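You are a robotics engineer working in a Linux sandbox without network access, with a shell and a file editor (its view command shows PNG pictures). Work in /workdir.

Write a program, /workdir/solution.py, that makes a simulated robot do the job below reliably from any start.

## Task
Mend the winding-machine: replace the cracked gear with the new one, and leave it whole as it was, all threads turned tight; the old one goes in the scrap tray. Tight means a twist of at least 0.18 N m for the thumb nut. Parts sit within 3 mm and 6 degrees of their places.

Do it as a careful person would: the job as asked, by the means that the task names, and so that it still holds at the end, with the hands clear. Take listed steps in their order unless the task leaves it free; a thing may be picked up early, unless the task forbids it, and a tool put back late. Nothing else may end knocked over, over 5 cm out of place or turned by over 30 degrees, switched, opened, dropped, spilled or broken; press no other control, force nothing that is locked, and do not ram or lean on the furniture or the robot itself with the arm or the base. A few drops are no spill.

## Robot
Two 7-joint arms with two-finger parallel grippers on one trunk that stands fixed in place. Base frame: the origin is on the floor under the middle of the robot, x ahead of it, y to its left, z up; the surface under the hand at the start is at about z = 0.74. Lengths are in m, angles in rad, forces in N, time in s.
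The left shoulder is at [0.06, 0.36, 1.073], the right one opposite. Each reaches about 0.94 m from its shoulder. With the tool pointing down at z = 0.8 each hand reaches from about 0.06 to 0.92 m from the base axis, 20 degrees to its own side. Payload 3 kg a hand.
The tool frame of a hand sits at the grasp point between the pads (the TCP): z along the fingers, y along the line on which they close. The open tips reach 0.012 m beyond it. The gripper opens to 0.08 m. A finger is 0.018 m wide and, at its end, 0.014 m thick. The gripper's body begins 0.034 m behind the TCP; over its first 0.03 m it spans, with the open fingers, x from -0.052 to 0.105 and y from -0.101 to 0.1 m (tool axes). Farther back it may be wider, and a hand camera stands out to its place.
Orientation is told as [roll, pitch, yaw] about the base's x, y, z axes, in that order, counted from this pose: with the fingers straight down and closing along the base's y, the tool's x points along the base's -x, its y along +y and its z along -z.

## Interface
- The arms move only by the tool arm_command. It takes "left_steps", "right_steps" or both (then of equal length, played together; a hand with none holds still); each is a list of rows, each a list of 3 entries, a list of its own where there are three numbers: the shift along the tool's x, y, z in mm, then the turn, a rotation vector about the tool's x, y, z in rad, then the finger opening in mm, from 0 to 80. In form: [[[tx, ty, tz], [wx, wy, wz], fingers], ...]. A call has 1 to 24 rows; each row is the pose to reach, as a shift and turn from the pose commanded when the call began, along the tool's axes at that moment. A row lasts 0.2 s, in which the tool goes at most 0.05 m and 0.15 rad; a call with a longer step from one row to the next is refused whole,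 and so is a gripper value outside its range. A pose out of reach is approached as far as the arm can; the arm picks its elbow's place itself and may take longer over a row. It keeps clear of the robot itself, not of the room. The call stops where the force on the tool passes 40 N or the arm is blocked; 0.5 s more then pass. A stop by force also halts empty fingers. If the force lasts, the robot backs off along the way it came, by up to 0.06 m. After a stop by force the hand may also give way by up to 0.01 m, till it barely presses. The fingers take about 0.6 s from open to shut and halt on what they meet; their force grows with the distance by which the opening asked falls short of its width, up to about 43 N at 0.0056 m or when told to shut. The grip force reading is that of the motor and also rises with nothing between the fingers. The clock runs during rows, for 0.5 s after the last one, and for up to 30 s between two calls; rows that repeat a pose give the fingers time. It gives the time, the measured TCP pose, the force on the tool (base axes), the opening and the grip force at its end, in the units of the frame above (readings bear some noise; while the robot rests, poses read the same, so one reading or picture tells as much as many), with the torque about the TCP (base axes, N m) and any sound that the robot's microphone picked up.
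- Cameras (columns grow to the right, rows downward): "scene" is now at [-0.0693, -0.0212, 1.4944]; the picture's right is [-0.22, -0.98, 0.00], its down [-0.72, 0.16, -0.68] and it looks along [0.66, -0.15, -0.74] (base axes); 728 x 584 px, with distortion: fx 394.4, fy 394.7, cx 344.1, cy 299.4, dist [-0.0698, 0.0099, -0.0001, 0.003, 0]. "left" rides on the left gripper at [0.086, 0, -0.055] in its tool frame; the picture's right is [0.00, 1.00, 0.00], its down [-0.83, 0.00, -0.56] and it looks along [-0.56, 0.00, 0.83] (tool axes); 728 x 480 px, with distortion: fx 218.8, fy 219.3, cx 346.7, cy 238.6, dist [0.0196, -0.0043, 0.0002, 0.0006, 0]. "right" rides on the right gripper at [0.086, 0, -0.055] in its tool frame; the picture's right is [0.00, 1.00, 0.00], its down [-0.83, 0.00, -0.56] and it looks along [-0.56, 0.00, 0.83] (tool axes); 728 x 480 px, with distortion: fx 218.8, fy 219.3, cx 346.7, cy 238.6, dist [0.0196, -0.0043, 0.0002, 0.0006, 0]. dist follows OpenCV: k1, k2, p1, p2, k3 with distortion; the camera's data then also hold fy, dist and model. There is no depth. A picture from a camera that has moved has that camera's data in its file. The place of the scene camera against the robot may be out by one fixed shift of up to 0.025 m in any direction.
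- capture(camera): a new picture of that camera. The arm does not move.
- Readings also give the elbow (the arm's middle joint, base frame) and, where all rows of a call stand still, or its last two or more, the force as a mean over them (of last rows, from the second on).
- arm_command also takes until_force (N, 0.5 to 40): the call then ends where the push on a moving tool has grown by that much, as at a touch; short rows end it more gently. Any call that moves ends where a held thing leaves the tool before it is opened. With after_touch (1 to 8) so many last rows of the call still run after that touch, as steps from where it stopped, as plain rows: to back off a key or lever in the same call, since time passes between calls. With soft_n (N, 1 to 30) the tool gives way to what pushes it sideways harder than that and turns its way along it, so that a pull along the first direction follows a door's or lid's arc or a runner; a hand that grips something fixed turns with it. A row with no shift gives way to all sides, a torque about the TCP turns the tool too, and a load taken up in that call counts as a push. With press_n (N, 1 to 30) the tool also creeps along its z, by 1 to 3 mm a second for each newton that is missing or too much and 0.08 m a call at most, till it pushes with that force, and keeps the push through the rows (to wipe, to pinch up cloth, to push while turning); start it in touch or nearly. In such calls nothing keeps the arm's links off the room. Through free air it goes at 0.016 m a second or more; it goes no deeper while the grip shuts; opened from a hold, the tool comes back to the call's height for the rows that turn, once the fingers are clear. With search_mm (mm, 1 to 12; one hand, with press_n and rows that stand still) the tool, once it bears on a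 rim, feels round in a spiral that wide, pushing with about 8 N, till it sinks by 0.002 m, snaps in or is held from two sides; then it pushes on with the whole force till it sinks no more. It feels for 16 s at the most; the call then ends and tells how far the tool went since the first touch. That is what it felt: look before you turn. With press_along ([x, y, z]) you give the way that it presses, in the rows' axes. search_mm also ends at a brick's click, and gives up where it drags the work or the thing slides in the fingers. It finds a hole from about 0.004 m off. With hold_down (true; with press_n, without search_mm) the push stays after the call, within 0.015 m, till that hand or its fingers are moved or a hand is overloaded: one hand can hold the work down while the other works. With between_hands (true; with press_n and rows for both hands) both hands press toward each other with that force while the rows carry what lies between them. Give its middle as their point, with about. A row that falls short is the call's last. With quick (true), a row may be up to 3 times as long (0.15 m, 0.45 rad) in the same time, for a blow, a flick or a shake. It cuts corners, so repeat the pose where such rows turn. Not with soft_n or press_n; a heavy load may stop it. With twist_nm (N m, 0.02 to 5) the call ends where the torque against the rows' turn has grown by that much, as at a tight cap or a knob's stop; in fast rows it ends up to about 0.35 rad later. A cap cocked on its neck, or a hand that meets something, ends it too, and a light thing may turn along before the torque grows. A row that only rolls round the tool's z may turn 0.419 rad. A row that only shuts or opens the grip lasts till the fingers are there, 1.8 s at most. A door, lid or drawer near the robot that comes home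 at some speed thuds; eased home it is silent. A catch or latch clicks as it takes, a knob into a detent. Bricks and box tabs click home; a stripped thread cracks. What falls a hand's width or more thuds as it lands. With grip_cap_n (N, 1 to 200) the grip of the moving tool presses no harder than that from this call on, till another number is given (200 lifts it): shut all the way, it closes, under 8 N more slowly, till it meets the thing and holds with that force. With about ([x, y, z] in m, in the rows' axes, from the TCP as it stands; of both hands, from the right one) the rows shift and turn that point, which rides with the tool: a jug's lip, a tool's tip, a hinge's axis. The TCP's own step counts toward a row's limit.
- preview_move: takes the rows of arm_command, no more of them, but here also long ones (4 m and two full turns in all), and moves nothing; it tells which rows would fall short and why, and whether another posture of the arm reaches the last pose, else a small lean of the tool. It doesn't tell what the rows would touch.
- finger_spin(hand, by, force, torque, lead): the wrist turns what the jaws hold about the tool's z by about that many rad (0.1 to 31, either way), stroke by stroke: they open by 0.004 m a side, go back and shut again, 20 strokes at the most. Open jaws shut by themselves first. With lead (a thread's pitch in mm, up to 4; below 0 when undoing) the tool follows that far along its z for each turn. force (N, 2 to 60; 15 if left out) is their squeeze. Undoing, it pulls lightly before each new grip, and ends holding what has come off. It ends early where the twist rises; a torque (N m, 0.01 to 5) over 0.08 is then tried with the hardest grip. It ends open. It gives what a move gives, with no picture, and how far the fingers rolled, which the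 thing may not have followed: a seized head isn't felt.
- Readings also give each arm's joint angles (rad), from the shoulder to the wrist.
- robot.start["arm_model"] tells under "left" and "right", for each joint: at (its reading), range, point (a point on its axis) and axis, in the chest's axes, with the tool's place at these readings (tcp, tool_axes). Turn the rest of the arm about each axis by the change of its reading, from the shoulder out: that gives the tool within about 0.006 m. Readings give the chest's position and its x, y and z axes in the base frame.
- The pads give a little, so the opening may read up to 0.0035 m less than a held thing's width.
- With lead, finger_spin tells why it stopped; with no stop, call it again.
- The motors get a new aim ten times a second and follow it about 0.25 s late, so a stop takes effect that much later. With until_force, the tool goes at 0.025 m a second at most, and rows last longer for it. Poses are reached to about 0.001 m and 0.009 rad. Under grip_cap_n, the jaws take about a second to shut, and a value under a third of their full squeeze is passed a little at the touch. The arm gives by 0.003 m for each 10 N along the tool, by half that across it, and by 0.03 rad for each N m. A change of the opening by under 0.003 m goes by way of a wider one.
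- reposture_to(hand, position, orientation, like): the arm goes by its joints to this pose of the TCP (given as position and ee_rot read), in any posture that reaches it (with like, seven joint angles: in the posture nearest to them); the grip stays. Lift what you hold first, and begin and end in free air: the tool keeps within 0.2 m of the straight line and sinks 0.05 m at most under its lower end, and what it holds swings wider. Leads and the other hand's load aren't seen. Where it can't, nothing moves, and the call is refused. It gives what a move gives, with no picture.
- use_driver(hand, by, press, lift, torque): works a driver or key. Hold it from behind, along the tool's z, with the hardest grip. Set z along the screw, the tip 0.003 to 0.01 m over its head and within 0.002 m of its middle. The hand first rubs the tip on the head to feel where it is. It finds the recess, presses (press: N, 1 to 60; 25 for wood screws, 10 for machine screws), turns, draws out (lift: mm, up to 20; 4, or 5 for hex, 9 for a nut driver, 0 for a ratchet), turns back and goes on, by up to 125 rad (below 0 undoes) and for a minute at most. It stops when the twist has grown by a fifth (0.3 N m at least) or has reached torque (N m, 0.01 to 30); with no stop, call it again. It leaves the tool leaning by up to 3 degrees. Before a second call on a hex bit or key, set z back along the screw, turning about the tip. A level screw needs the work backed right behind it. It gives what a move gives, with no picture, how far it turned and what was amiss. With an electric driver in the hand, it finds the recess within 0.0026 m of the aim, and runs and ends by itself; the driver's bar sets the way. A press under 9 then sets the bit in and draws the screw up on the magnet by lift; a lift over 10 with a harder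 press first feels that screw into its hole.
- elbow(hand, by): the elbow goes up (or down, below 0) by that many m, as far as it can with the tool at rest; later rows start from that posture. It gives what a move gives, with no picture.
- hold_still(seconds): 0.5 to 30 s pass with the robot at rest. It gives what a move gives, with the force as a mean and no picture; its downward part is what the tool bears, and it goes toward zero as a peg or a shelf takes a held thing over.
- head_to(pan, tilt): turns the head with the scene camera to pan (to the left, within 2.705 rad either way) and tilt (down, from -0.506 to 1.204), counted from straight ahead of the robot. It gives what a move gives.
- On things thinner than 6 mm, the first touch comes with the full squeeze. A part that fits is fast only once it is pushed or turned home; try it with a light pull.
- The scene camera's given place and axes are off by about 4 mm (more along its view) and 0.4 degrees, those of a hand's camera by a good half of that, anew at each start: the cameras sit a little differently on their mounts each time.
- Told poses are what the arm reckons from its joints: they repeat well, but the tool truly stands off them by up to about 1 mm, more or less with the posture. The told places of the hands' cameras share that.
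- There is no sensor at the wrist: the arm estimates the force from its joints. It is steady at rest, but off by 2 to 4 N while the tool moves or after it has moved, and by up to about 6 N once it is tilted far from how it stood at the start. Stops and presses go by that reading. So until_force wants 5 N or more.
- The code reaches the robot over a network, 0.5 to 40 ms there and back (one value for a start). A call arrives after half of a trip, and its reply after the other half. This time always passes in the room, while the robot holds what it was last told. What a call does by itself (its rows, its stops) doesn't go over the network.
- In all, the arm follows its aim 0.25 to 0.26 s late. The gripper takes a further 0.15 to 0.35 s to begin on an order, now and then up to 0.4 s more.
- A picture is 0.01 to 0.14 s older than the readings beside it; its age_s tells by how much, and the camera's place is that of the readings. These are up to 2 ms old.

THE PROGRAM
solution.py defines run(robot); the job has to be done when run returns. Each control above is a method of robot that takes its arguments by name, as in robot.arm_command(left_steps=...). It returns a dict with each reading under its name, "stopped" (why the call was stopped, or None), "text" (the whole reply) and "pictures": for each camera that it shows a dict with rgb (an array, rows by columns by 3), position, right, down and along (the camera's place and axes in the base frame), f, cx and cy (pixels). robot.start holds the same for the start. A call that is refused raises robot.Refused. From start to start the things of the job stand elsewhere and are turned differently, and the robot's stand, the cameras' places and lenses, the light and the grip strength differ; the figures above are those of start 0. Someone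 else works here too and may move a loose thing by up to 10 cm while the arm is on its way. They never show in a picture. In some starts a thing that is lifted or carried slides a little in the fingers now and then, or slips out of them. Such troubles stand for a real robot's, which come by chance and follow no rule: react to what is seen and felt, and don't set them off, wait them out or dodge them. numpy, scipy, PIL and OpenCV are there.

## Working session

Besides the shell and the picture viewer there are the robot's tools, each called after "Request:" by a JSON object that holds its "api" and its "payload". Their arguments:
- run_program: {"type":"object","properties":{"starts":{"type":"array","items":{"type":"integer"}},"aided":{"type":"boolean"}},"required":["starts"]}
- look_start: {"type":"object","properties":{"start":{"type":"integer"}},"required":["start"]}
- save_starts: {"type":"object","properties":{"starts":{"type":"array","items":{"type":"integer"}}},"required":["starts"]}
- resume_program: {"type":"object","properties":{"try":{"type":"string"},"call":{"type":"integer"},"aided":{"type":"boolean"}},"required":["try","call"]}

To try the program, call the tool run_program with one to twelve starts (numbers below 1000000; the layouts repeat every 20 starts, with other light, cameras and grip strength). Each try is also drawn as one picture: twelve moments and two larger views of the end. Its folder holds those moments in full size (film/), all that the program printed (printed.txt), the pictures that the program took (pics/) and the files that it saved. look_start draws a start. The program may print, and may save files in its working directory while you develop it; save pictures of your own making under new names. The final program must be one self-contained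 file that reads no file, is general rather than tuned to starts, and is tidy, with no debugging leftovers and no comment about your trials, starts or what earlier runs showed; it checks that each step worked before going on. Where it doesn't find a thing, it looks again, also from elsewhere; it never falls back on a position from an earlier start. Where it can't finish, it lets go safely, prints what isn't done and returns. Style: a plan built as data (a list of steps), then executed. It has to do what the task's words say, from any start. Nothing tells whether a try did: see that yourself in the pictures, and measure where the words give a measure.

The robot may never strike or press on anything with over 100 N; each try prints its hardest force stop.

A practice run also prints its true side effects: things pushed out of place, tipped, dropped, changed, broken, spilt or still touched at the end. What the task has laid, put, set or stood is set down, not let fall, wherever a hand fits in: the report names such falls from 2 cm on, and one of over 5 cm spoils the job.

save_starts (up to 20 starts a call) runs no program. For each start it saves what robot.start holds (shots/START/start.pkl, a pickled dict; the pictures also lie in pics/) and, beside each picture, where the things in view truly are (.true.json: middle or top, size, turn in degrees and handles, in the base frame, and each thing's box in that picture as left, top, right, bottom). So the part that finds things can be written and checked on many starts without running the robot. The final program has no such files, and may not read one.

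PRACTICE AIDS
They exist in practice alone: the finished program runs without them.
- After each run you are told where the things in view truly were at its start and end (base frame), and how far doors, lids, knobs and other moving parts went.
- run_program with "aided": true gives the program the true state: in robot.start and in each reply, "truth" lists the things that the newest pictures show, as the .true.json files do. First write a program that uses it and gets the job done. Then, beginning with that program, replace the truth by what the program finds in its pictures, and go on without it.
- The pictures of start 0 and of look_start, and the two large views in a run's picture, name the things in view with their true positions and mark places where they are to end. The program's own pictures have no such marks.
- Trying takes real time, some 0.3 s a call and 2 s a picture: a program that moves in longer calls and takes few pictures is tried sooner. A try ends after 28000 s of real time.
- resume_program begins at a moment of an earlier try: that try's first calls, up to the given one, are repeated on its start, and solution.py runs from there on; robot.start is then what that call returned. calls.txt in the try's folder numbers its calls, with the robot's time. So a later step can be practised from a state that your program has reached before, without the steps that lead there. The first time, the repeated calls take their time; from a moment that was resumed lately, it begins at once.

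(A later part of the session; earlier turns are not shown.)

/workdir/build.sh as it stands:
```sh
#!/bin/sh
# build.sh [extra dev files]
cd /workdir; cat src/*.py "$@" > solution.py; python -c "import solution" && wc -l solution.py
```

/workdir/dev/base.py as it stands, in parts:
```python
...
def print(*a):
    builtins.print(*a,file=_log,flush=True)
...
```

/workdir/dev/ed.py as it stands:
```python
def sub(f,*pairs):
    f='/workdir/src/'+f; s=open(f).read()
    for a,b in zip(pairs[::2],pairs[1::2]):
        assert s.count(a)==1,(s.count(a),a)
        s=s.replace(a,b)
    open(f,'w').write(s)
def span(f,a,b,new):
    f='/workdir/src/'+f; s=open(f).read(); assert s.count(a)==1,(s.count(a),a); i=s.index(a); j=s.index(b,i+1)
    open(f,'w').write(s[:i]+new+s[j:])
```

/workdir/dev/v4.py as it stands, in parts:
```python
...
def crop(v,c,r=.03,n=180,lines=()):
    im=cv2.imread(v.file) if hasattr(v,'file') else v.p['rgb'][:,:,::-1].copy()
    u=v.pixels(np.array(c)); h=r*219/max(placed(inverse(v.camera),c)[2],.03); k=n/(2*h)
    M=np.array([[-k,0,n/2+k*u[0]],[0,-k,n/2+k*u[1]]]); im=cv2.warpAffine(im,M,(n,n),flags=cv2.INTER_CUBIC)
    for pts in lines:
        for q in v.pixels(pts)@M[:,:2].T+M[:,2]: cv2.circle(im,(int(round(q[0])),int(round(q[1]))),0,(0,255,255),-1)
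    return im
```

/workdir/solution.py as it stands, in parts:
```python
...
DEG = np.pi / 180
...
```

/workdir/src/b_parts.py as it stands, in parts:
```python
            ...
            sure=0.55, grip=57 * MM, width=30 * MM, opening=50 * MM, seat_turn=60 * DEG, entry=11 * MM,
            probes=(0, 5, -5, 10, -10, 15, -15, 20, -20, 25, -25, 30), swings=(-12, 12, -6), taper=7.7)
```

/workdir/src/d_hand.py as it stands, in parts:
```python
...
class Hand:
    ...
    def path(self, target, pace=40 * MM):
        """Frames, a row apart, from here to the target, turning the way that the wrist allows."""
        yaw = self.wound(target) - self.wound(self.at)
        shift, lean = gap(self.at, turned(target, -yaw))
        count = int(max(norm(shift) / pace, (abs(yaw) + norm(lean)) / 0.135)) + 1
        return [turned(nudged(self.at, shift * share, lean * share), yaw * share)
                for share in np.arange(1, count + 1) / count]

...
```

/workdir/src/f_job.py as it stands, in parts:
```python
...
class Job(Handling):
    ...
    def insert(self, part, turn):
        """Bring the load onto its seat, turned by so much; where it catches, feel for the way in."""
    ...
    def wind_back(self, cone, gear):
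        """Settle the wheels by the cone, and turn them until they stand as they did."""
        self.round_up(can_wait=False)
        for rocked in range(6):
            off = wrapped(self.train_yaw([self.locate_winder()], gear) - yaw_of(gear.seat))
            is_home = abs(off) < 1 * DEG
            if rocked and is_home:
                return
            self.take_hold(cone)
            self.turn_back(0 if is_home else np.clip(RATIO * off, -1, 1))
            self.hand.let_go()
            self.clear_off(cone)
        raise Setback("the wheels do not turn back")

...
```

```bash
cd /workdir && python - <<'E'
from PIL import Image, ImageDraw
import glob,os
W=Image.new('RGB',(4*440,3*260))
for i,d in enumerate(sorted(glob.glob('runs/030_*'))):
    f=max(glob.glob(d+'/pics/*_right.png'),key=lambda p:int(os.path.basename(p).split('_')[0]))
    im=Image.open(f).convert('RGB').crop((130,10,570,270)); ImageDraw.Draw(im).text((5,5),d[-3:],fill=(255,255,0)); W.paste(im,((i%4)*440,(i//4)*260))
W.save('/tmp/end030.png')
fs=sorted(glob.glob('runs/030_start246/pics/*_right.png'),key=lambda p:int(os.path.basename(p).split('_')[0]))
fs=[f for f in fs if 335<int(os.path.basename(f).split('_')[0])<470]; print([os.path.basename(f)[:3] for f in fs])
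fs=fs[:20]
W=Image.new('RGB',(5*364,4*240))
for i,f in enumerate(fs):
    im=Image.open(f).convert('RGB').resize((364,240)); ImageDraw.Draw(im).text((5,5),os.path.basename(f)[:3],fill=(255,255,0)); W.paste(im,((i%5)*364,(i//5)*240))
W.save('/tmp/b246.png')
E
```

```text
['337', '341', '356', '358', '360', '362', '366', '368', '370', '372', '386', '388', '390', '392', '397', '401', '414', '417', '419', '421', '425', '429', '441', '450', '452', '456', '469']
```

View /tmp/end030.png

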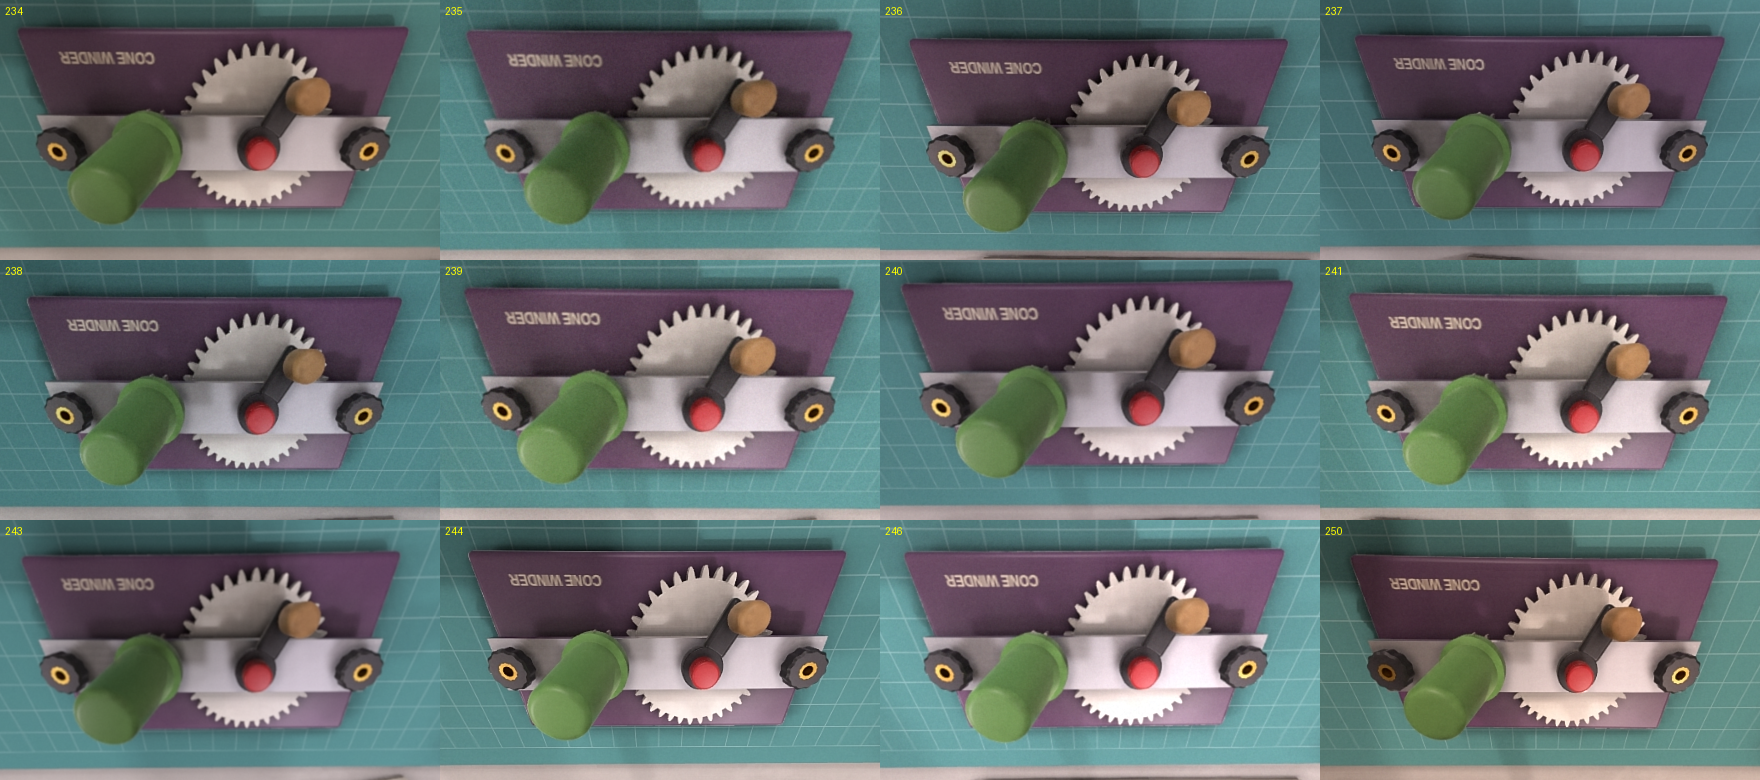

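View /tmp/b246.png

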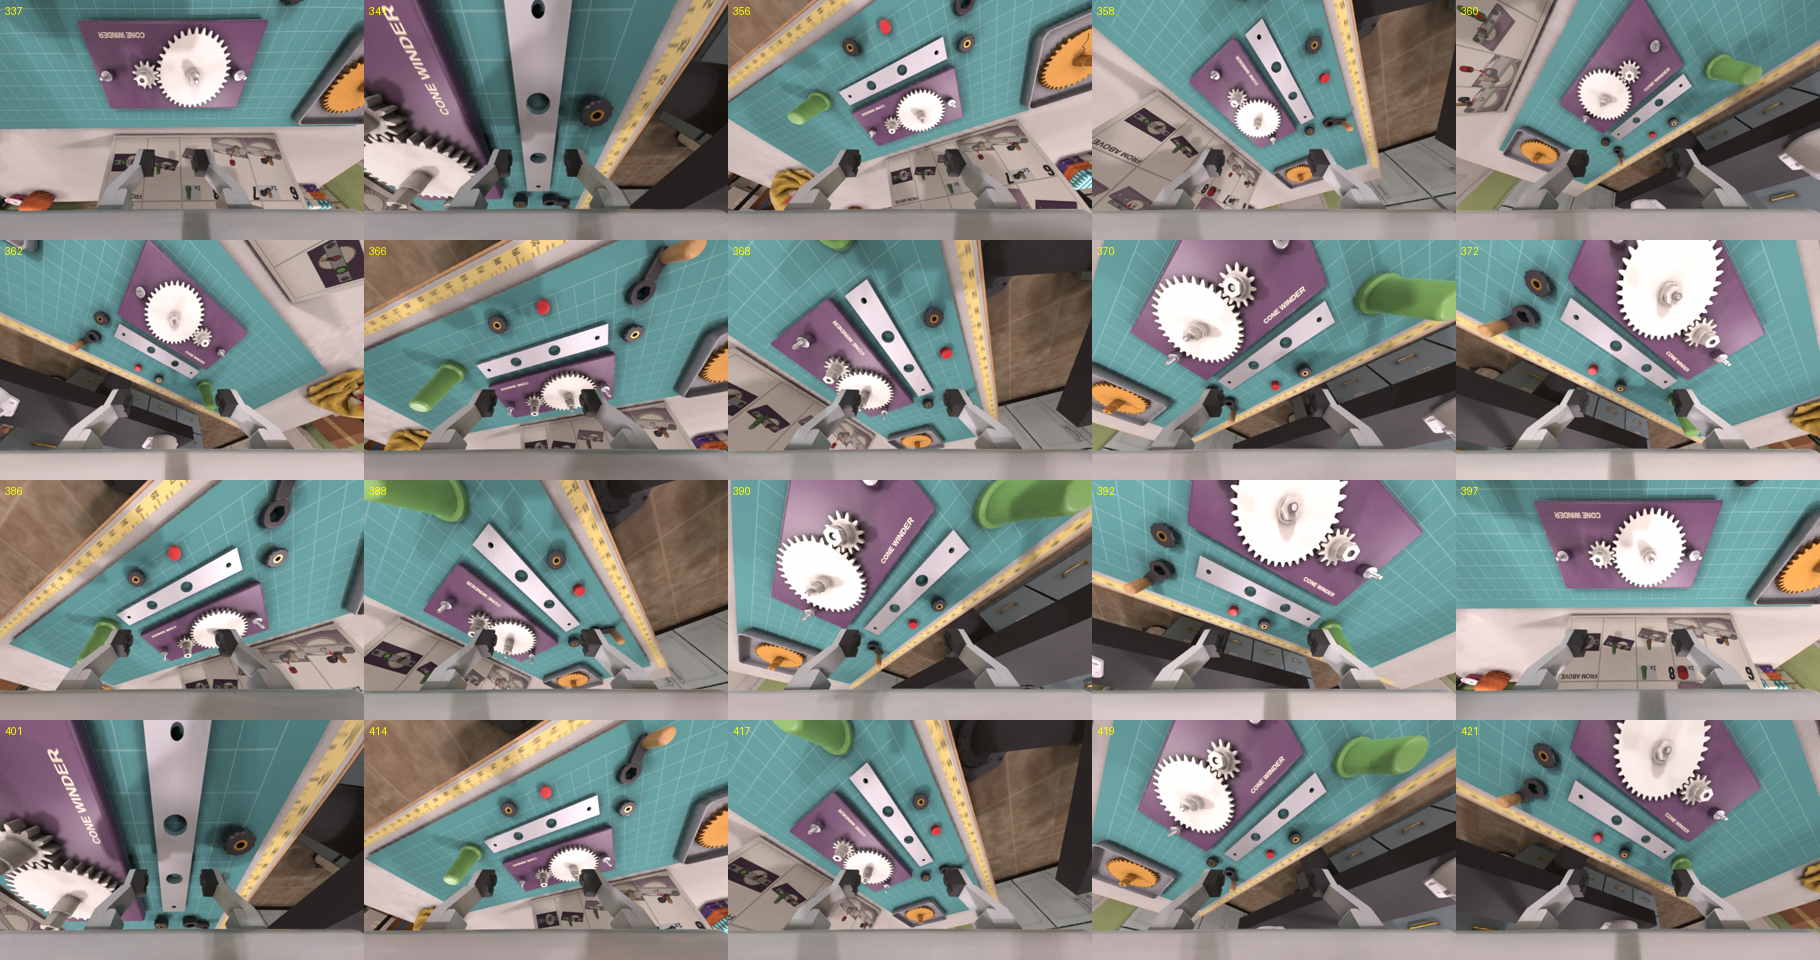

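```bash
cd /workdir && python - <<'E'
import sys; sys.path.insert(0,'dev')
from ed import *
sub('b_parts.py','swings=(-12, 12, -6)','swings=(-12, 12, -8)')
sub('f_job.py','is_home = abs(off) < 1 * DEG','is_home = abs(off) < 0.8 * DEG')
E
./build.sh && awk 'length>120' solution.py; diff solution.py dev/old/solution_030.py; sed -n 1,24p solution.py; grep -nE "#|\"\"\"" solution.py | grep -iE "start|run|trial|tried|test|debug|earlier|practice"
```

```text
1667 solution.py
318c318
<             probes=(0, 5, -5, 10, -10, 15, -15, 20, -20, 25, -25, 30), swings=(-12, 12, -8), taper=7.7)
---
>             probes=(0, 5, -5, 10, -10, 15, -15, 20, -20, 25, -25, 30), swings=(-12, 12, -6), taper=7.7)
1603c1603
<             is_home = abs(off) < 0.8 * DEG
---
>             is_home = abs(off) < 1 * DEG
"""Mend the cone winder: strip it down to the cracked gear, swap that gear, build it up again.

PLAN, at the end of this file, lists the steps. Each step looks at what it is about to handle,
does its work, and checks the outcome; a step that went wrong is tried again from what is seen.

Frames are 4x4 matrices in the robot's base frame, all with z up in their usual attitude.
A part's frame lies on its axis at its foot. The winder's lies under the middle of its plate,
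y along the bridge. A hand's lies at the TCP, y along the closing line, x away from its camera.
"""
import copy
from dataclasses import dataclass
from functools import cached_property, lru_cache
from itertools import product

import cv2
import numpy as np
from scipy.ndimage import uniform_filter
from scipy.spatial import ConvexHull, cKDTree
from scipy.spatial.transform import Rotation

MM = 0.001
DEG = np.pi / 180
TURN = 2 * np.pi

27:    """Something did not go as expected; the step may be tried again."""
168:ANY = 15 * DEG  # between the directions that are tried where any would do
1453:    """The steps of the plan. Each starts from what it sees, so it can be tried again."""
1582:        """Run the nut down, the last bit slowly, until three fresh grips in a row find it tight."""
```

Request:
{"api": "run_program", "payload": {"starts": [262,265,267,268,269,270,271,272,273,275,277,279]}}

```text
start 262: the program ran to its end; ended at 766 s after 547 calls; force stops 0; side effects: none; picture: runs/031_start262/film.png
truly, at the start (base frame, m): pinion middle [0.585, -0.193, 0.786], turned -75.0 degrees; gear middle [0.557, -0.431, 0.768], turned -152.0 degrees; gear bridge middle [0.585, -0.15, 0.787], turned -90.0 degrees; crank middle [0.571, -0.112, 0.813], turned 150.0 degrees; winding cone middle [0.585, -0.193, 0.834], turned -75.0 degrees; axle cap middle [0.585, -0.12, 0.811], turned -90.0 degrees; thumb nut middle [0.585, -0.05, 0.799], turned -90.0 degrees; thumb nut middle [0.585, -0.25, 0.799], turned -90.0 degrees; cracked gear middle [0.588, -0.12, 0.786], turned -90.0 degrees; scrap tray top [0.61, 0.185, 0.755], turned -90.0 degrees; scrap tray middle [0.61, 0.185, 0.761], turned -90.0 degrees; winder base middle [0.585, -0.15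, 0.782], turned -90.0 degrees; project board middle [0.545, -0.15, 0.745], turned -90.0 degrees; winder leaflet middle [0.865, -0.087, 0.873], turned -101.0 degrees
truly, at the end (base frame, m): pinion middle [0.585, -0.193, 0.786], turned -80.0 degrees; gear middle [0.585, -0.12, 0.786], turned -150.0 degrees; gear bridge middle [0.585, -0.15, 0.787], turned -90.0 degrees; crank middle [0.571, -0.112, 0.813], turned 149.0 degrees; winding cone middle [0.584, -0.192, 0.834], turned -78.0 degrees; axle cap middle [0.585, -0.12, 0.811], turned -90.0 degrees; thumb nut middle [0.585, -0.05, 0.799], turned -165.0 degrees; thumb nut middle [0.585, -0.25, 0.799], turned -141.0 degrees; cracked gear middle [0.614, 0.184, 0.772], turned -90.0 degrees; scrap tray top [0.61, 0.185, 0.755], turned -90.0 degrees
The winder is mended.

start 265: the program ran to its end; ended at 786 s after 584 calls; force stops 0; side effects: none; picture: runs/031_start265/film.png
truly, at the start (base frame, m): pinion middle [0.535, -0.243, 0.786], turned -75.0 degrees; gear middle [0.589, -0.434, 0.768], turned -61.0 degrees; gear bridge middle [0.535, -0.2, 0.787], turned -90.0 degrees; crank middle [0.521, -0.162, 0.813], turned 150.0 degrees; winding cone middle [0.535, -0.243, 0.834], turned -75.0 degrees; axle cap middle [0.535, -0.17, 0.811], turned -90.0 degrees; thumb nut middle [0.535, -0.1, 0.799], turned -90.0 degrees; thumb nut middle [0.535, -0.3, 0.799], turned -90.0 degrees; cracked gear middle [0.538, -0.17, 0.786], turned -90.0 degrees; scrap tray top [0.56, 0.135, 0.755], turned -90.0 degrees; scrap tray middle [0.56, 0.135, 0.761], turned -90.0 degrees; project board middle [0.495, -0.2, 0.745], turned -90.0 degrees; winder base middle [0.535, -0.2, 0.782],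 turned -90.0 degrees; winder leaflet middle [0.819, -0.219, 0.873], turned -81.0 degrees
truly, at the end (base frame, m): pinion middle [0.534, -0.244, 0.786], turned -78.0 degrees; gear middle [0.534, -0.171, 0.786], turned -91.0 degrees; gear bridge middle [0.534, -0.202, 0.787], turned -91.0 degrees; crank middle [0.521, -0.163, 0.813], turned 147.0 degrees; winding cone middle [0.534, -0.244, 0.834], turned -76.0 degrees; axle cap middle [0.535, -0.171, 0.811], turned -91.0 degrees; thumb nut middle [0.535, -0.101, 0.799], turned -170.0 degrees; thumb nut middle [0.534, -0.301, 0.799], turned -135.0 degrees; cracked gear middle [0.564, 0.133, 0.772], turned -90.0 degrees; scrap tray top [0.561, 0.135, 0.755], turned -90.0 degrees
The winder is mended.

start 267: the program ran to its end; ended at 813 s after 588 calls; force stops 0; side effects: none; picture: runs/031_start267/film.png
truly, at the start (base frame, m): pinion middle [0.685, -0.193, 0.786], turned -75.0 degrees; gear middle [0.771, -0.483, 0.768], turned -104.0 degrees; gear bridge middle [0.685, -0.15, 0.787], turned -90.0 degrees; crank middle [0.671, -0.112, 0.813], turned 150.0 degrees; winding cone middle [0.685, -0.193, 0.834], turned -75.0 degrees; axle cap middle [0.685, -0.12, 0.811], turned -90.0 degrees; thumb nut middle [0.685, -0.05, 0.799], turned -90.0 degrees; thumb nut middle [0.685, -0.25, 0.799], turned -90.0 degrees; cracked gear middle [0.688, -0.12, 0.786], turned -90.0 degrees; scrap tray top [0.71, 0.185, 0.755], turned -90.0 degrees; scrap tray middle [0.71, 0.185, 0.761], turned -90.0 degrees; project board middle [0.645, -0.15, 0.745], turned -90.0 degrees; winder base middle [0.685, -0.15, 0.782], turned -90.0 degrees; winder leaflet middle [0.939, -0.05, 0.873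], turned -93.0 degrees
truly, at the end (base frame, m): pinion middle [0.683, -0.194, 0.786], turned -77.0 degrees; gear middle [0.683, -0.121, 0.786], turned -90.0 degrees; gear bridge middle [0.683, -0.151, 0.787], turned -90.0 degrees; crank middle [0.669, -0.113, 0.813], turned 150.0 degrees; winding cone middle [0.683, -0.194, 0.834], turned -75.0 degrees; axle cap middle [0.684, -0.121, 0.811], turned -89.0 degrees; thumb nut middle [0.684, -0.051, 0.799], turned -163.0 degrees; thumb nut middle [0.683, -0.251, 0.799], turned -137.0 degrees; cracked gear middle [0.712, 0.188, 0.772], turned -30.0 degrees; scrap tray top [0.71, 0.185, 0.755], turned -90.0 degrees
The winder is mended.

start 268: the program ran to its end; ended at 777 s after 569 calls; force stops 0; side effects: none; picture: runs/031_start268/film.png
truly, at the start (base frame, m): pinion middle [0.635, -0.243, 0.786], turned -75.0 degrees; gear middle [0.688, -0.467, 0.768], turned -79.0 degrees; gear bridge middle [0.635, -0.2, 0.787], turned -90.0 degrees; crank middle [0.621, -0.162, 0.813], turned 150.0 degrees; winding cone middle [0.635, -0.243, 0.834], turned -75.0 degrees; axle cap middle [0.635, -0.17, 0.811], turned -90.0 degrees; thumb nut middle [0.635, -0.1, 0.799], turned -90.0 degrees; thumb nut middle [0.635, -0.3, 0.799], turned -90.0 degrees; cracked gear middle [0.638, -0.17, 0.786], turned -90.0 degrees; scrap tray top [0.66, 0.135, 0.755], turned -90.0 degrees; scrap tray middle [0.66, 0.135, 0.761], turned -90.0 degrees; winder base middle [0.635, -0.2, 0.782], turned -90.0 degrees; project board middle [0.595, -0.2, 0.745], turned -90.0 degrees
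truly, at the end (base frame, m): pinion middle [0.634, -0.243, 0.786], turned -80.0 degrees; gear middle [0.634, -0.17, 0.786], turned -90.0 degrees; gear bridge middle [0.634, -0.199, 0.787], turned -90.0 degrees; crank middle [0.62, -0.162, 0.813], turned 150.0 degrees; winding cone middle [0.634, -0.243, 0.834], turned -77.0 degrees; axle cap middle [0.634, -0.17, 0.811], turned -111.0 degrees; thumb nut middle [0.634, -0.1, 0.799], turned -165.0 degrees; thumb nut middle [0.634, -0.3, 0.799], turned -143.0 degrees; cracked gear middle [0.664, 0.136, 0.772], turned -90.0 degrees; scrap tray top [0.66, 0.135, 0.755], turned -90.0 degrees
The winder is mended.

start 269: the program ran to its end; ended at 774 s after 566 calls; force stops 1, the hardest at 40 N; side effects: none; picture: runs/031_start269/film.png
truly, at the start (base frame, m): pinion middle [0.585, -0.093, 0.786], turned -75.0 degrees; gear middle [0.574, -0.324, 0.768], turned -45.0 degrees; gear bridge middle [0.585, -0.05, 0.787], turned -90.0 degrees; crank middle [0.571, -0.012, 0.813], turned 150.0 degrees; winding cone middle [0.585, -0.093, 0.834], turned -75.0 degrees; axle cap middle [0.585, -0.02, 0.811], turned -90.0 degrees; thumb nut middle [0.585, 0.05, 0.799], turned -90.0 degrees; thumb nut middle [0.585, -0.15, 0.799], turned -90.0 degrees; cracked gear middle [0.588, -0.02, 0.786], turned -90.0 degrees; scrap tray top [0.61, 0.285, 0.755], turned -90.0 degrees; scrap tray middle [0.61, 0.285, 0.761], turned -90.0 degrees; winder base middle [0.585, -0.05, 0.782], turned -90.0 degrees; project board middle [0.545, -0.05, 0.745], turned -90.0 degrees
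truly, at the end (base frame, m): pinion middle [0.584, -0.093, 0.786], turned -78.0 degrees; gear middle [0.584, -0.02, 0.786], turned -31.0 degrees; gear bridge middle [0.584, -0.05, 0.787], turned -90.0 degrees; crank middle [0.57, -0.012, 0.813], turned 150.0 degrees; winding cone middle [0.583, -0.093, 0.834], turned -76.0 degrees; axle cap middle [0.584, -0.02, 0.811], turned -86.0 degrees; thumb nut middle [0.584, 0.05, 0.799], turned 180.0 degrees; thumb nut middle [0.584, -0.15, 0.799], turned -162.0 degrees; cracked gear middle [0.614, 0.284, 0.772], turned -90.0 degrees; scrap tray top [0.61, 0.285, 0.755], turned -90.0 degrees; yellow t-shirt middle [0.723, -0.621, 0.772], its own corners (two of the hem, then the upper outer ends) [[0.644, -0.626, 0.741], [0.716, -0.617, 0.741], [0.772, -0.719, 0.741], [0.668, -0.544, 0.741]], the middle of its top edge [0.807, -0.643, 0.745], 20% lying open
The winder is mended.

start 270: the program ran to its end; ended at 786 s after 564 calls; force stops 0; side effects: none; picture: runs/031_start270/film.png
truly, at the start (base frame, m): pinion middle [0.485, -0.143, 0.786], turned -75.0 degrees; gear middle [0.472, -0.368, 0.768], turned -81.0 degrees; gear bridge middle [0.485, -0.1, 0.787], turned -90.0 degrees; crank middle [0.471, -0.062, 0.813], turned 150.0 degrees; winding cone middle [0.485, -0.143, 0.834], turned -75.0 degrees; axle cap middle [0.485, -0.07, 0.811], turned -90.0 degrees; thumb nut middle [0.485, 0.0, 0.799], turned -90.0 degrees; thumb nut middle [0.485, -0.2, 0.799], turned -90.0 degrees; cracked gear middle [0.488, -0.07, 0.786], turned -90.0 degrees; scrap tray top [0.51, 0.235, 0.755], turned -90.0 degrees; winder base middle [0.485, -0.1, 0.782], turned -90.0 degrees; winder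 leaflet middle [0.767, -0.176, 0.873], turned -94.0 degrees; scrap tray middle [0.51, 0.235, 0.761], turned -90.0 degrees; project board middle [0.445, -0.1, 0.745], turned -90.0 degrees
truly, at the end (base frame, m): pinion middle [0.484, -0.144, 0.786], turned -77.0 degrees; gear middle [0.483, -0.071, 0.786], turned -90.0 degrees; gear bridge middle [0.484, -0.101, 0.787], turned -90.0 degrees; crank middle [0.469, -0.063, 0.813], turned 150.0 degrees; winding cone middle [0.484, -0.144, 0.834], turned -76.0 degrees; axle cap middle [0.484, -0.071, 0.811], turned -93.0 degrees; thumb nut middle [0.484, -0.001, 0.799], turned 180.0 degrees; thumb nut middle [0.483, -0.201, 0.799], turned -153.0 degrees; cracked gear middle [0.514, 0.234, 0.772], turned -90.0 degrees; scrap tray top [0.51, 0.235, 0.755], turned -90.0 degrees; yellow t-shirt middle [0.623, -0.671, 0.772], its own corners (two of the hem, then the upper outer ends) [[0.544, -0.676, 0.741], [0.616, -0.667, 0.741], [0.672, -0.769, 0.741], [0.568, -0.594, 0.741]], the middle of its top edge [0.707, -0.693, 0.745], 20% lying open
The winder is mended.

start 271: the program ran to its end; ended at 752 s after 554 calls; force stops 0; side effects: none; picture: runs/031_start271/film.png
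truly, at the start (base frame, m): pinion middle [0.535, -0.193, 0.786], turned -75.0 degrees; gear middle [0.507, -0.42, 0.768], turned -136.0 degrees; gear bridge middle [0.535, -0.15, 0.787], turned -90.0 degrees; crank middle [0.521, -0.112, 0.813], turned 150.0 degrees; winding cone middle [0.535, -0.193, 0.834], turned -75.0 degrees; axle cap middle [0.535, -0.12, 0.811], turned -90.0 degrees; thumb nut middle [0.535, -0.05, 0.799], turned -90.0 degrees; thumb nut middle [0.535, -0.25, 0.799], turned -90.0 degrees; cracked gear middle [0.538, -0.12, 0.786], turned -90.0 degrees; scrap tray top [0.56, 0.185, 0.755], turned -90.0 degrees; scrap tray middle [0.56, 0.185, 0.761], turned -90.0 degrees; winder base middle [0.535, -0.15, 0.782], turned -90.0 degrees; project board middle [0.495, -0.15, 0.745], turned -90.0 degrees; winder leaflet middle [0.796, -0.093, 0.873], turned -89.0 degrees
truly, at the end (base frame, m): pinion middle [0.534, -0.193, 0.786], turned -75.0 degrees; gear middle [0.534, -0.12, 0.786], turned -150.0 degrees; gear bridge middle [0.535, -0.151, 0.787], turned -90.0 degrees; crank middle [0.521, -0.112, 0.813], turned 150.0 degrees; winding cone middle [0.534, -0.193, 0.834], turned -75.0 degrees; axle cap middle [0.535, -0.121, 0.811], turned -90.0 degrees; thumb nut middle [0.535, -0.051, 0.799], turned -177.0 degrees; thumb nut middle [0.534, -0.251, 0.799], turned -151.0 degrees; cracked gear middle [0.565, 0.185, 0.772], turned -90.0 degrees; scrap tray top [0.56, 0.185, 0.755], turned -90.0 degrees; yellow t-shirt middle [0.673, -0.721, 0.772], its own corners (two of the hem, then the upper outer ends) [[0.594, -0.726, 0.741], [0.666, -0.717, 0.741], [0.722, -0.819, 0.741], [0.618, -0.644, 0.741]], the middle of its top edge [0.757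, -0.743, 0.745], 20% lying open
The winder is mended.

start 272: the program ran to its end; ended at 871 s after 631 calls; force stops 0; side effects: none; picture: runs/031_start272/film.png
truly, at the start (base frame, m): pinion middle [0.635, -0.193, 0.786], turned -75.0 degrees; gear middle [0.671, -0.455, 0.768], turned 124.0 degrees; gear bridge middle [0.635, -0.15, 0.787], turned -90.0 degrees; crank middle [0.621, -0.112, 0.813], turned 150.0 degrees; winding cone middle [0.635, -0.193, 0.834], turned -75.0 degrees; axle cap middle [0.635, -0.12, 0.811], turned -90.0 degrees; thumb nut middle [0.635, -0.05, 0.799], turned -90.0 degrees; thumb nut middle [0.635, -0.25, 0.799], turned -90.0 degrees; cracked gear middle [0.638, -0.12, 0.786], turned -90.0 degrees; scrap tray top [0.66, 0.185, 0.755], turned -90.0 degrees; scrap tray middle [0.66, 0.185, 0.761], turned -90.0 degrees; project board middle [0.595, -0.15, 0.745], turned -90.0 degrees; winder base middle [0.635, -0.15, 0.782], turned -90.0 degrees
truly, at the end (base frame, m): pinion middle [0.634, -0.195, 0.786], turned -77.0 degrees; gear middle [0.634, -0.122, 0.786], turned 150.0 degrees; gear bridge middle [0.634, -0.153, 0.787], turned -91.0 degrees; crank middle [0.62, -0.114, 0.813], turned 150.0 degrees; winding cone middle [0.634, -0.195, 0.834], turned -76.0 degrees; axle cap middle [0.634, -0.122, 0.811], turned -90.0 degrees; thumb nut middle [0.635, -0.052, 0.799], turned -161.0 degrees; thumb nut middle [0.633, -0.252, 0.799], turned -88.0 degrees; cracked gear middle [0.664, 0.186, 0.772], turned -90.0 degrees; scrap tray top [0.66, 0.185, 0.755], turned -90.0 degrees
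take off first nut: the first nut is not in the fingers
scrap cracked gear: the cracked gear is not in the fingers
The winder is mended.

start 273: the program ran to its end; ended at 770 s after 556 calls; force stops 0; side effects: none; picture: runs/031_start273/film.png
truly, at the start (base frame, m): pinion middle [0.685, -0.093, 0.786], turned -75.0 degrees; gear middle [0.682, -0.276, 0.768], turned -152.0 degrees; gear bridge middle [0.685, -0.05, 0.787], turned -90.0 degrees; crank middle [0.671, -0.012, 0.813], turned 150.0 degrees; winding cone middle [0.685, -0.093, 0.834], turned -75.0 degrees; axle cap middle [0.685, -0.02, 0.811], turned -90.0 degrees; thumb nut middle [0.685, 0.05, 0.799], turned -90.0 degrees; thumb nut middle [0.685, -0.15, 0.799], turned -90.0 degrees; cracked gear middle [0.688, -0.02, 0.786], turned -90.0 degrees; scrap tray top [0.71, 0.285, 0.755], turned -90.0 degrees; scrap tray middle [0.71, 0.285, 0.761], turned -90.0 degrees; project board middle [0.645, -0.05, 0.745], turned -90.0 degrees; winder base middle [0.685, -0.05, 0.782], turned -90.0 degrees
truly, at the end (base frame, m): pinion middle [0.684, -0.093, 0.786], turned -77.0 degrees; gear middle [0.685, -0.021, 0.786], turned -151.0 degrees; gear bridge middle [0.685, -0.05, 0.787], turned -90.0 degrees; crank middle [0.671, -0.013, 0.813], turned 149.0 degrees; winding cone middle [0.684, -0.093, 0.834], turned -75.0 degrees; axle cap middle [0.685, -0.021, 0.811], turned -92.0 degrees; thumb nut middle [0.686, 0.049, 0.799], turned -163.0 degrees; thumb nut middle [0.684, -0.151, 0.799], turned -150.0 degrees; cracked gear middle [0.713, 0.285, 0.772], turned -90.0 degrees; scrap tray top [0.71, 0.285, 0.755], turned -90.0 degrees
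The winder is mended.

start 275: the program ran to its end; ended at 876 s after 665 calls; force stops 0; side effects: none; picture: runs/031_start275/film.png
truly, at the start (base frame, m): pinion middle [0.635, -0.293, 0.786], turned -75.0 degrees; gear middle [0.565, -0.461, 0.768], turned -103.0 degrees; gear bridge middle [0.635, -0.25, 0.787], turned -90.0 degrees; crank middle [0.621, -0.212, 0.813], turned 150.0 degrees; winding cone middle [0.635, -0.293, 0.834], turned -75.0 degrees; axle cap middle [0.635, -0.22, 0.811], turned -90.0 degrees; thumb nut middle [0.635, -0.15, 0.799], turned -90.0 degrees; thumb nut middle [0.635, -0.35, 0.799], turned -90.0 degrees; cracked gear middle [0.638, -0.22, 0.786], turned -90.0 degrees; scrap tray top [0.66, 0.085, 0.755], turned -90.0 degrees; scrap tray middle [0.66, 0.085, 0.761], turned -90.0 degrees; winder base middle [0.635, -0.25, 0.782], turned -90.0 degrees; project board middle [0.595, -0.25, 0.745], turned -90.0 degrees; winder leaflet middle [0.923, -0.307, 0.873], turned -81.0 degrees
truly, at the end (base frame, m): pinion middle [0.635, -0.293, 0.786], turned -77.0 degrees; gear middle [0.635, -0.22, 0.786], turned -91.0 degrees; gear bridge middle [0.636, -0.25, 0.787], turned -90.0 degrees; crank middle [0.622, -0.212, 0.813], turned 149.0 degrees; winding cone middle [0.635, -0.292, 0.834], turned -75.0 degrees; axle cap middle [0.635, -0.22, 0.811], turned -106.0 degrees; thumb nut middle [0.636, -0.15, 0.799], turned -157.0 degrees; thumb nut middle [0.635, -0.35, 0.799], turned -136.0 degrees; cracked gear middle [0.664, 0.086, 0.772], turned -90.0 degrees; scrap tray top [0.66, 0.085, 0.755], turned -90.0 degrees
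fit new gear: the new gear has slid in the fingers
fit cap: the cap is not in the fingers
fit cap: the cap has slid in the fingers
The winder is mended.

start 277: the program ran to its end; ended at 825 s after 607 calls; force stops 0; side effects: none; picture: runs/031_start277/film.png
truly, at the start (base frame, m): pinion middle [0.685, -0.193, 0.786], turned -75.0 degrees; gear middle [0.701, -0.456, 0.768], turned -3.0 degrees; gear bridge middle [0.685, -0.15, 0.787], turned -90.0 degrees; crank middle [0.671, -0.112, 0.813], turned 150.0 degrees; winding cone middle [0.685, -0.193, 0.834], turned -75.0 degrees; axle cap middle [0.685, -0.12, 0.811], turned -90.0 degrees; thumb nut middle [0.685, -0.05, 0.799], turned -90.0 degrees; thumb nut middle [0.685, -0.25, 0.799], turned -90.0 degrees; cracked gear middle [0.688, -0.12, 0.786], turned -90.0 degrees; scrap tray top [0.71, 0.185, 0.755], turned -90.0 degrees; scrap tray middle [0.71, 0.185, 0.761], turned -90.0 degrees; winder base middle [0.685, -0.15, 0.782], turned -90.0 degrees; project board middle [0.645, -0.15, 0.745], turned -90.0 degrees; winder leaflet middle [0.953, -0.046, 0.873], turned -97.0 degrees
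truly, at the end (base frame, m): pinion middle [0.685, -0.192, 0.786], turned -78.0 degrees; gear middle [0.685, -0.119, 0.786], turned -30.0 degrees; gear bridge middle [0.684, -0.15, 0.787], turned -90.0 degrees; crank middle [0.671, -0.111, 0.813], turned 151.0 degrees; winding cone middle [0.685, -0.192, 0.834], turned -77.0 degrees; axle cap middle [0.685, -0.12, 0.811], turned -90.0 degrees; thumb nut middle [0.685, -0.05, 0.799], turned -161.0 degrees; thumb nut middle [0.685, -0.25, 0.799], turned -143.0 degrees; cracked gear middle [0.713, 0.187, 0.772], turned -30.0 degrees; scrap tray top [0.71, 0.185, 0.755], turned -90.0 degrees
The winder is mended.

start 279: the program ran to its end; ended at 774 s after 568 calls; force stops 0; side effects: none; picture: runs/031_start279/film.png
truly, at the start (base frame, m): pinion middle [0.635, -0.193, 0.786], turned -75.0 degrees; gear middle [0.596, -0.387, 0.768], turned -112.0 degrees; gear bridge middle [0.635, -0.15, 0.787], turned -90.0 degrees; crank middle [0.621, -0.112, 0.813], turned 150.0 degrees; winding cone middle [0.635, -0.193, 0.834], turned -75.0 degrees; axle cap middle [0.635, -0.12, 0.811], turned -90.0 degrees; thumb nut middle [0.635, -0.05, 0.799], turned -90.0 degrees; thumb nut middle [0.635, -0.25, 0.799], turned -90.0 degrees; cracked gear middle [0.638, -0.12, 0.786], turned -90.0 degrees; scrap tray top [0.66, 0.185, 0.755], turned -90.0 degrees; scrap tray middle [0.66, 0.185, 0.761], turned -90.0 degrees; winder base middle [0.635, -0.15, 0.782], turned -90.0 degrees; project board middle [0.595, -0.15, 0.745], turned -90.0 degrees
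truly, at the end (base frame, m): pinion middle [0.634, -0.193, 0.786], turned -77.0 degrees; gear middle [0.634, -0.12, 0.786], turned -90.0 degrees; gear bridge middle [0.634, -0.15, 0.787], turned -90.0 degrees; crank middle [0.62, -0.112, 0.813], turned 150.0 degrees; winding cone middle [0.634, -0.192, 0.834], turned -75.0 degrees; axle cap middle [0.634, -0.12, 0.811], turned -90.0 degrees; thumb nut middle [0.634, -0.05, 0.799], turned -159.0 degrees; thumb nut middle [0.634, -0.25, 0.799], turned -143.0 degrees; cracked gear middle [0.664, 0.185, 0.772], turned -90.0 degrees; scrap tray top [0.66, 0.185, 0.755], turned -90.0 degrees
The winder is mended.
```

```bash
cd /workdir && cp solution.py dev/old/solution_031.py && python - <<'E'
import difflib
def L(r):
    R=[l.split() for l in open(f'runs/{r}/calls.txt')]; t=0; o=[]
    for x in R: o.append((int(x[0]),x[3][:3],round(float(x[1])-t,1))); t=float(x[1])
    return o
for r in ('031_start269','027_start229'):
    seg=[[]]
    for n,k,d in L(r):
        if k=='cap': seg.append([f'[{n}]'])
        elif k!='pre': seg[-1].append(('' if k=='arm' else k)+str(d))
    print(r)
    for s in seg:
        if len(s)>6: print(' ',' '.join(s))
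E
grep -v "s arm_command$\|s capture$\|s preview_move$" runs/031_start269/calls.txt
```

```text
031_start269
  [19] 0.7 0.7 2.8 1.7 1.9 0.8 3.1
  [43] 0.7 0.7 1.7 0.7 1.1 2.6 0.7 3.2
  [68] 0.7 0.7 2.9 0.7 0.7 1.9 2.5 3.4
  [93] 0.7 0.7 2.0 0.7 0.7 1.8 1.4 1.1 1.1 2.9 1.1 2.7 1.8 2.9 2.3 3.0 1.1 2.9 1.8 2.9 1.6 2.9 1.6 2.9 1.1 3.0 2.0 3.0 1.7 2.9 1.4 2.9 1.7 2.9 1.5 3.0 1.1 2.9 1.8 2.9 1.7 2.9 1.3 1.4 5.4 1.7
  [142] 0.8 0.7 3.1 1.4 0.7 0.7
  [158] 0.7 0.7 1.7 0.7 1.2 1.1 0.9 1.1 2.9 1.1 2.7 1.3 2.9 1.1 2.9 1.2 2.9 1.6 2.9 0.9 3.1 1.5 2.9 1.7 2.9 1.4 3.0 1.2 2.9 1.1 2.9 1.3 2.9 1.5 2.9 1.9 2.9 1.5 2.9 1.1 2.9 1.3 1.4 5.3 2.1 0.7
  [222] 0.7 0.7 1.5 0.9 0.7 1.6 2.9 2.6 0.8
  [234] 0.7 0.7 0.7 2.8 1.1 0.8 0.7 0.7 0.7
  [256] 0.7 0.7 1.5 0.7 0.8 1.1 3.5 4.9 0.7 3.3 1.2 0.7 1.1
  [280] 1.1 0.7 1.5 0.7 0.7 1.1 1.4 4.7
  [291] 0.8 0.8 5.3 3.2 0.7 1.1 0.7 0.8 1.1
  [307] 0.7 1.5 0.8 0.7 1.1 2.1 2.4
  [317] 0.7 0.7 5.3 1.4 1.1 0.9 1.5 3.6
  [332] 1.7 0.7 0.7 1.6 2.6 0.9 3.1
  [342] 0.9 0.7 3.0 1.4 2.3 1.2 2.9 1.4 2.7 1.7 2.9 1.1 2.9 1.6 2.9 1.5 2.9 1.7 3.3 1.4 3.0 1.2 3.0 1.1 3.0 1.1 3.0 1.1 3.0 1.1 3.0 1.1 2.9 1.1 2.9 1.4 2.3 1.1 3.9 1.6 1.5 1.2 1.3 1.9 1.4 0.9 1.1 3.5 1.6 0.7 3.7
  [400] 0.7 0.7 1.7 0.7 0.7 1.2 1.9 2.1
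  [411] 0.7 0.7 2.3 1.1 2.5 1.2 3.0 1.1 2.7 0.9 2.9 1.1 2.9 2.4 2.9 2.2 2.9 1.1 2.9 1.1 2.9 1.7 2.9 1.6 2.9 1.7 3.0 1.1 2.9 1.1 3.7 2.1 2.9 1.1 2.9 1.1 2.4 1.1 5.4 1.1 1.5 1.1 1.7 1.9 1.1 0.9 1.1 1.1 1.1 0.7 0.8 4.9
  [470] 0.7 2.7 0.7 0.8 1.1 1.3 3.3
  [480] 0.7 0.7 4.9 0.9 1.3 0.9 0.9 0.9 1.5
  [501] 0.7 0.7 1.7 0.7 0.8 1.1 1.3 3.0 0.7
  [513] 0.7 0.7 3.6 1.9 0.7 0.7 0.9
  [526] 0.7 2.7 0.7 1.7 1.3 3.3 0.7 0.7 0.7 3.5 1.0 0.9 0.9
  [547] 0.7 0.8 2.7 0.7 0.7 1.1 1.3 1.9 1.7 1.1 1.1 0.9 1.0
027_start229
  [17] 0.7 2.7 0.7 0.7 2.0 1.9 0.8 3.1
  [42] 0.7 0.7 1.7 0.8 0.7 1.3 2.5 3.3
  [67] 0.7 0.8 2.7 1.6 2.3 3.3
  [90] 0.8 0.7 1.7 1.1 1.1 1.1 1.1 2.9 1.9 2.8 1.1 2.9 1.9 2.9 1.8 2.9 1.4 2.9 1.3 3.0 1.4 2.9 1.1 2.9 1.9 2.9 1.1 2.9 1.1 2.9 2.0 3.0 1.1 2.9 1.1 2.9 0.9 2.9 1.1 2.9 1.4 1.3 5.5 1.7 0.7
  [138] 0.8 0.7 0.7 2.9 1.1 0.8 0.7 0.7 0.7
  [157] 0.9 0.7 1.7 0.7 0.7 1.1 1.1 0.9 1.7 2.9 1.6 2.7 1.2 2.9 1.5 2.9 1.7 3.0 1.1 3.0 1.1 2.9 2.0 2.9 1.7 2.9 1.5 3.1 1.1 3.0 1.8 2.9 0.9 2.9 1.6 2.9 1.1 3.0 1.8 2.9 1.2 2.9 1.3 1.3 5.4 2.1 0.7
  [207] 0.7 0.7 0.7 3.1 1.1 0.7 0.7
  [224] 0.7 0.7 1.5 0.7 0.8 1.8 3.0 2.5 0.7
  [236] 0.7 0.7 0.8 3.0 1.1 0.7 0.7 0.7 0.8
  [258] 0.7 0.7 1.5 0.7 0.8 1.1 3.5 4.7 0.8 3.1 1.1 0.7 1.1
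  [282] 1.0 0.8 1.7 0.7 0.7 1.1 1.3 4.8
  [293] 1.0 0.7 5.3 3.2 0.7 1.1 0.7 0.7 1.3
  [309] 0.7 0.7 1.5 1.8 1.7 0.7 2.6
  [319] 0.7 5.3 1.4 1.1 0.7 0.7 2.9
  [333] 0.7 0.7 1.7 0.7 0.7 1.7 2.1 0.9 3.1
  [345] 0.9 0.8 2.6 1.6 2.3 1.7 3.3 1.5 2.7 1.1 2.9 1.1 2.9 1.1 2.9 1.1 2.9 1.2 3.3 1.1 2.9 1.1 2.9 1.1 3.0 1.8 3.7 1.1 2.9 1.7 3.3 1.2 2.9 1.1 2.9 1.1 2.3 1.1 5.1 1.5 1.5 1.5 1.3 1.9 1.2 0.9 1.7 1.0 1.1 0.8 4.5
  [403] 0.7 0.7 1.7 0.8 0.7 1.7 1.8 0.7 2.1
  [415] 0.8 0.7 2.5 1.1 2.5 1.2 3.3 1.4 2.7 1.1 3.7 1.9 2.9 1.6 3.0 1.1 2.9 1.1 2.9 1.1 2.9 1.1 3.0 1.1 2.9 1.7 3.7 2.3 2.9 1.1 3.7 2.2 2.9 0.9 3.8 2.2 2.3 1.6 4.6 1.4 1.5 1.7 1.4 1.9 1.5 0.9 1.5 0.9 1.1 0.7 0.8 5.1
  [481] 0.8 4.5 0.9 1.3 0.9 1.2 0.9 1.5
  [496] 0.7 0.7 1.7 0.7 1.1 1.4 3.1 0.8
  [507] 0.7 3.6 1.1 0.7 0.8 1.0
  [519] 0.7 0.7 2.7 0.7 1.7 1.4 3.1 0.9 0.7 0.7 3.5 0.9 0.9 0.9
  [541] 0.8 0.7 2.7 0.7 0.7 1.1 1.3 1.9 1.8 0.9 1.1 0.9 1.1
3 7.4 s head_to
```

```bash
cd /workdir && python - <<'E'
import sys; sys.path.insert(0,'dev')
from ed import *
sub('b_parts.py','swings=(-12, 12, -8)','swings=(-12, 12, -8, 2.5)')
E
./build.sh && awk 'length>120' solution.py; diff solution.py dev/old/solution_031.py
```

```text
1667 solution.py
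318c318
<             probes=(0, 5, -5, 10, -10, 15, -15, 20, -20, 25, -25, 30), swings=(-12, 12, -8, 2.5), taper=7.7)
---
>             probes=(0, 5, -5, 10, -10, 15, -15, 20, -20, 25, -25, 30), swings=(-12, 12, -8), taper=7.7)
```

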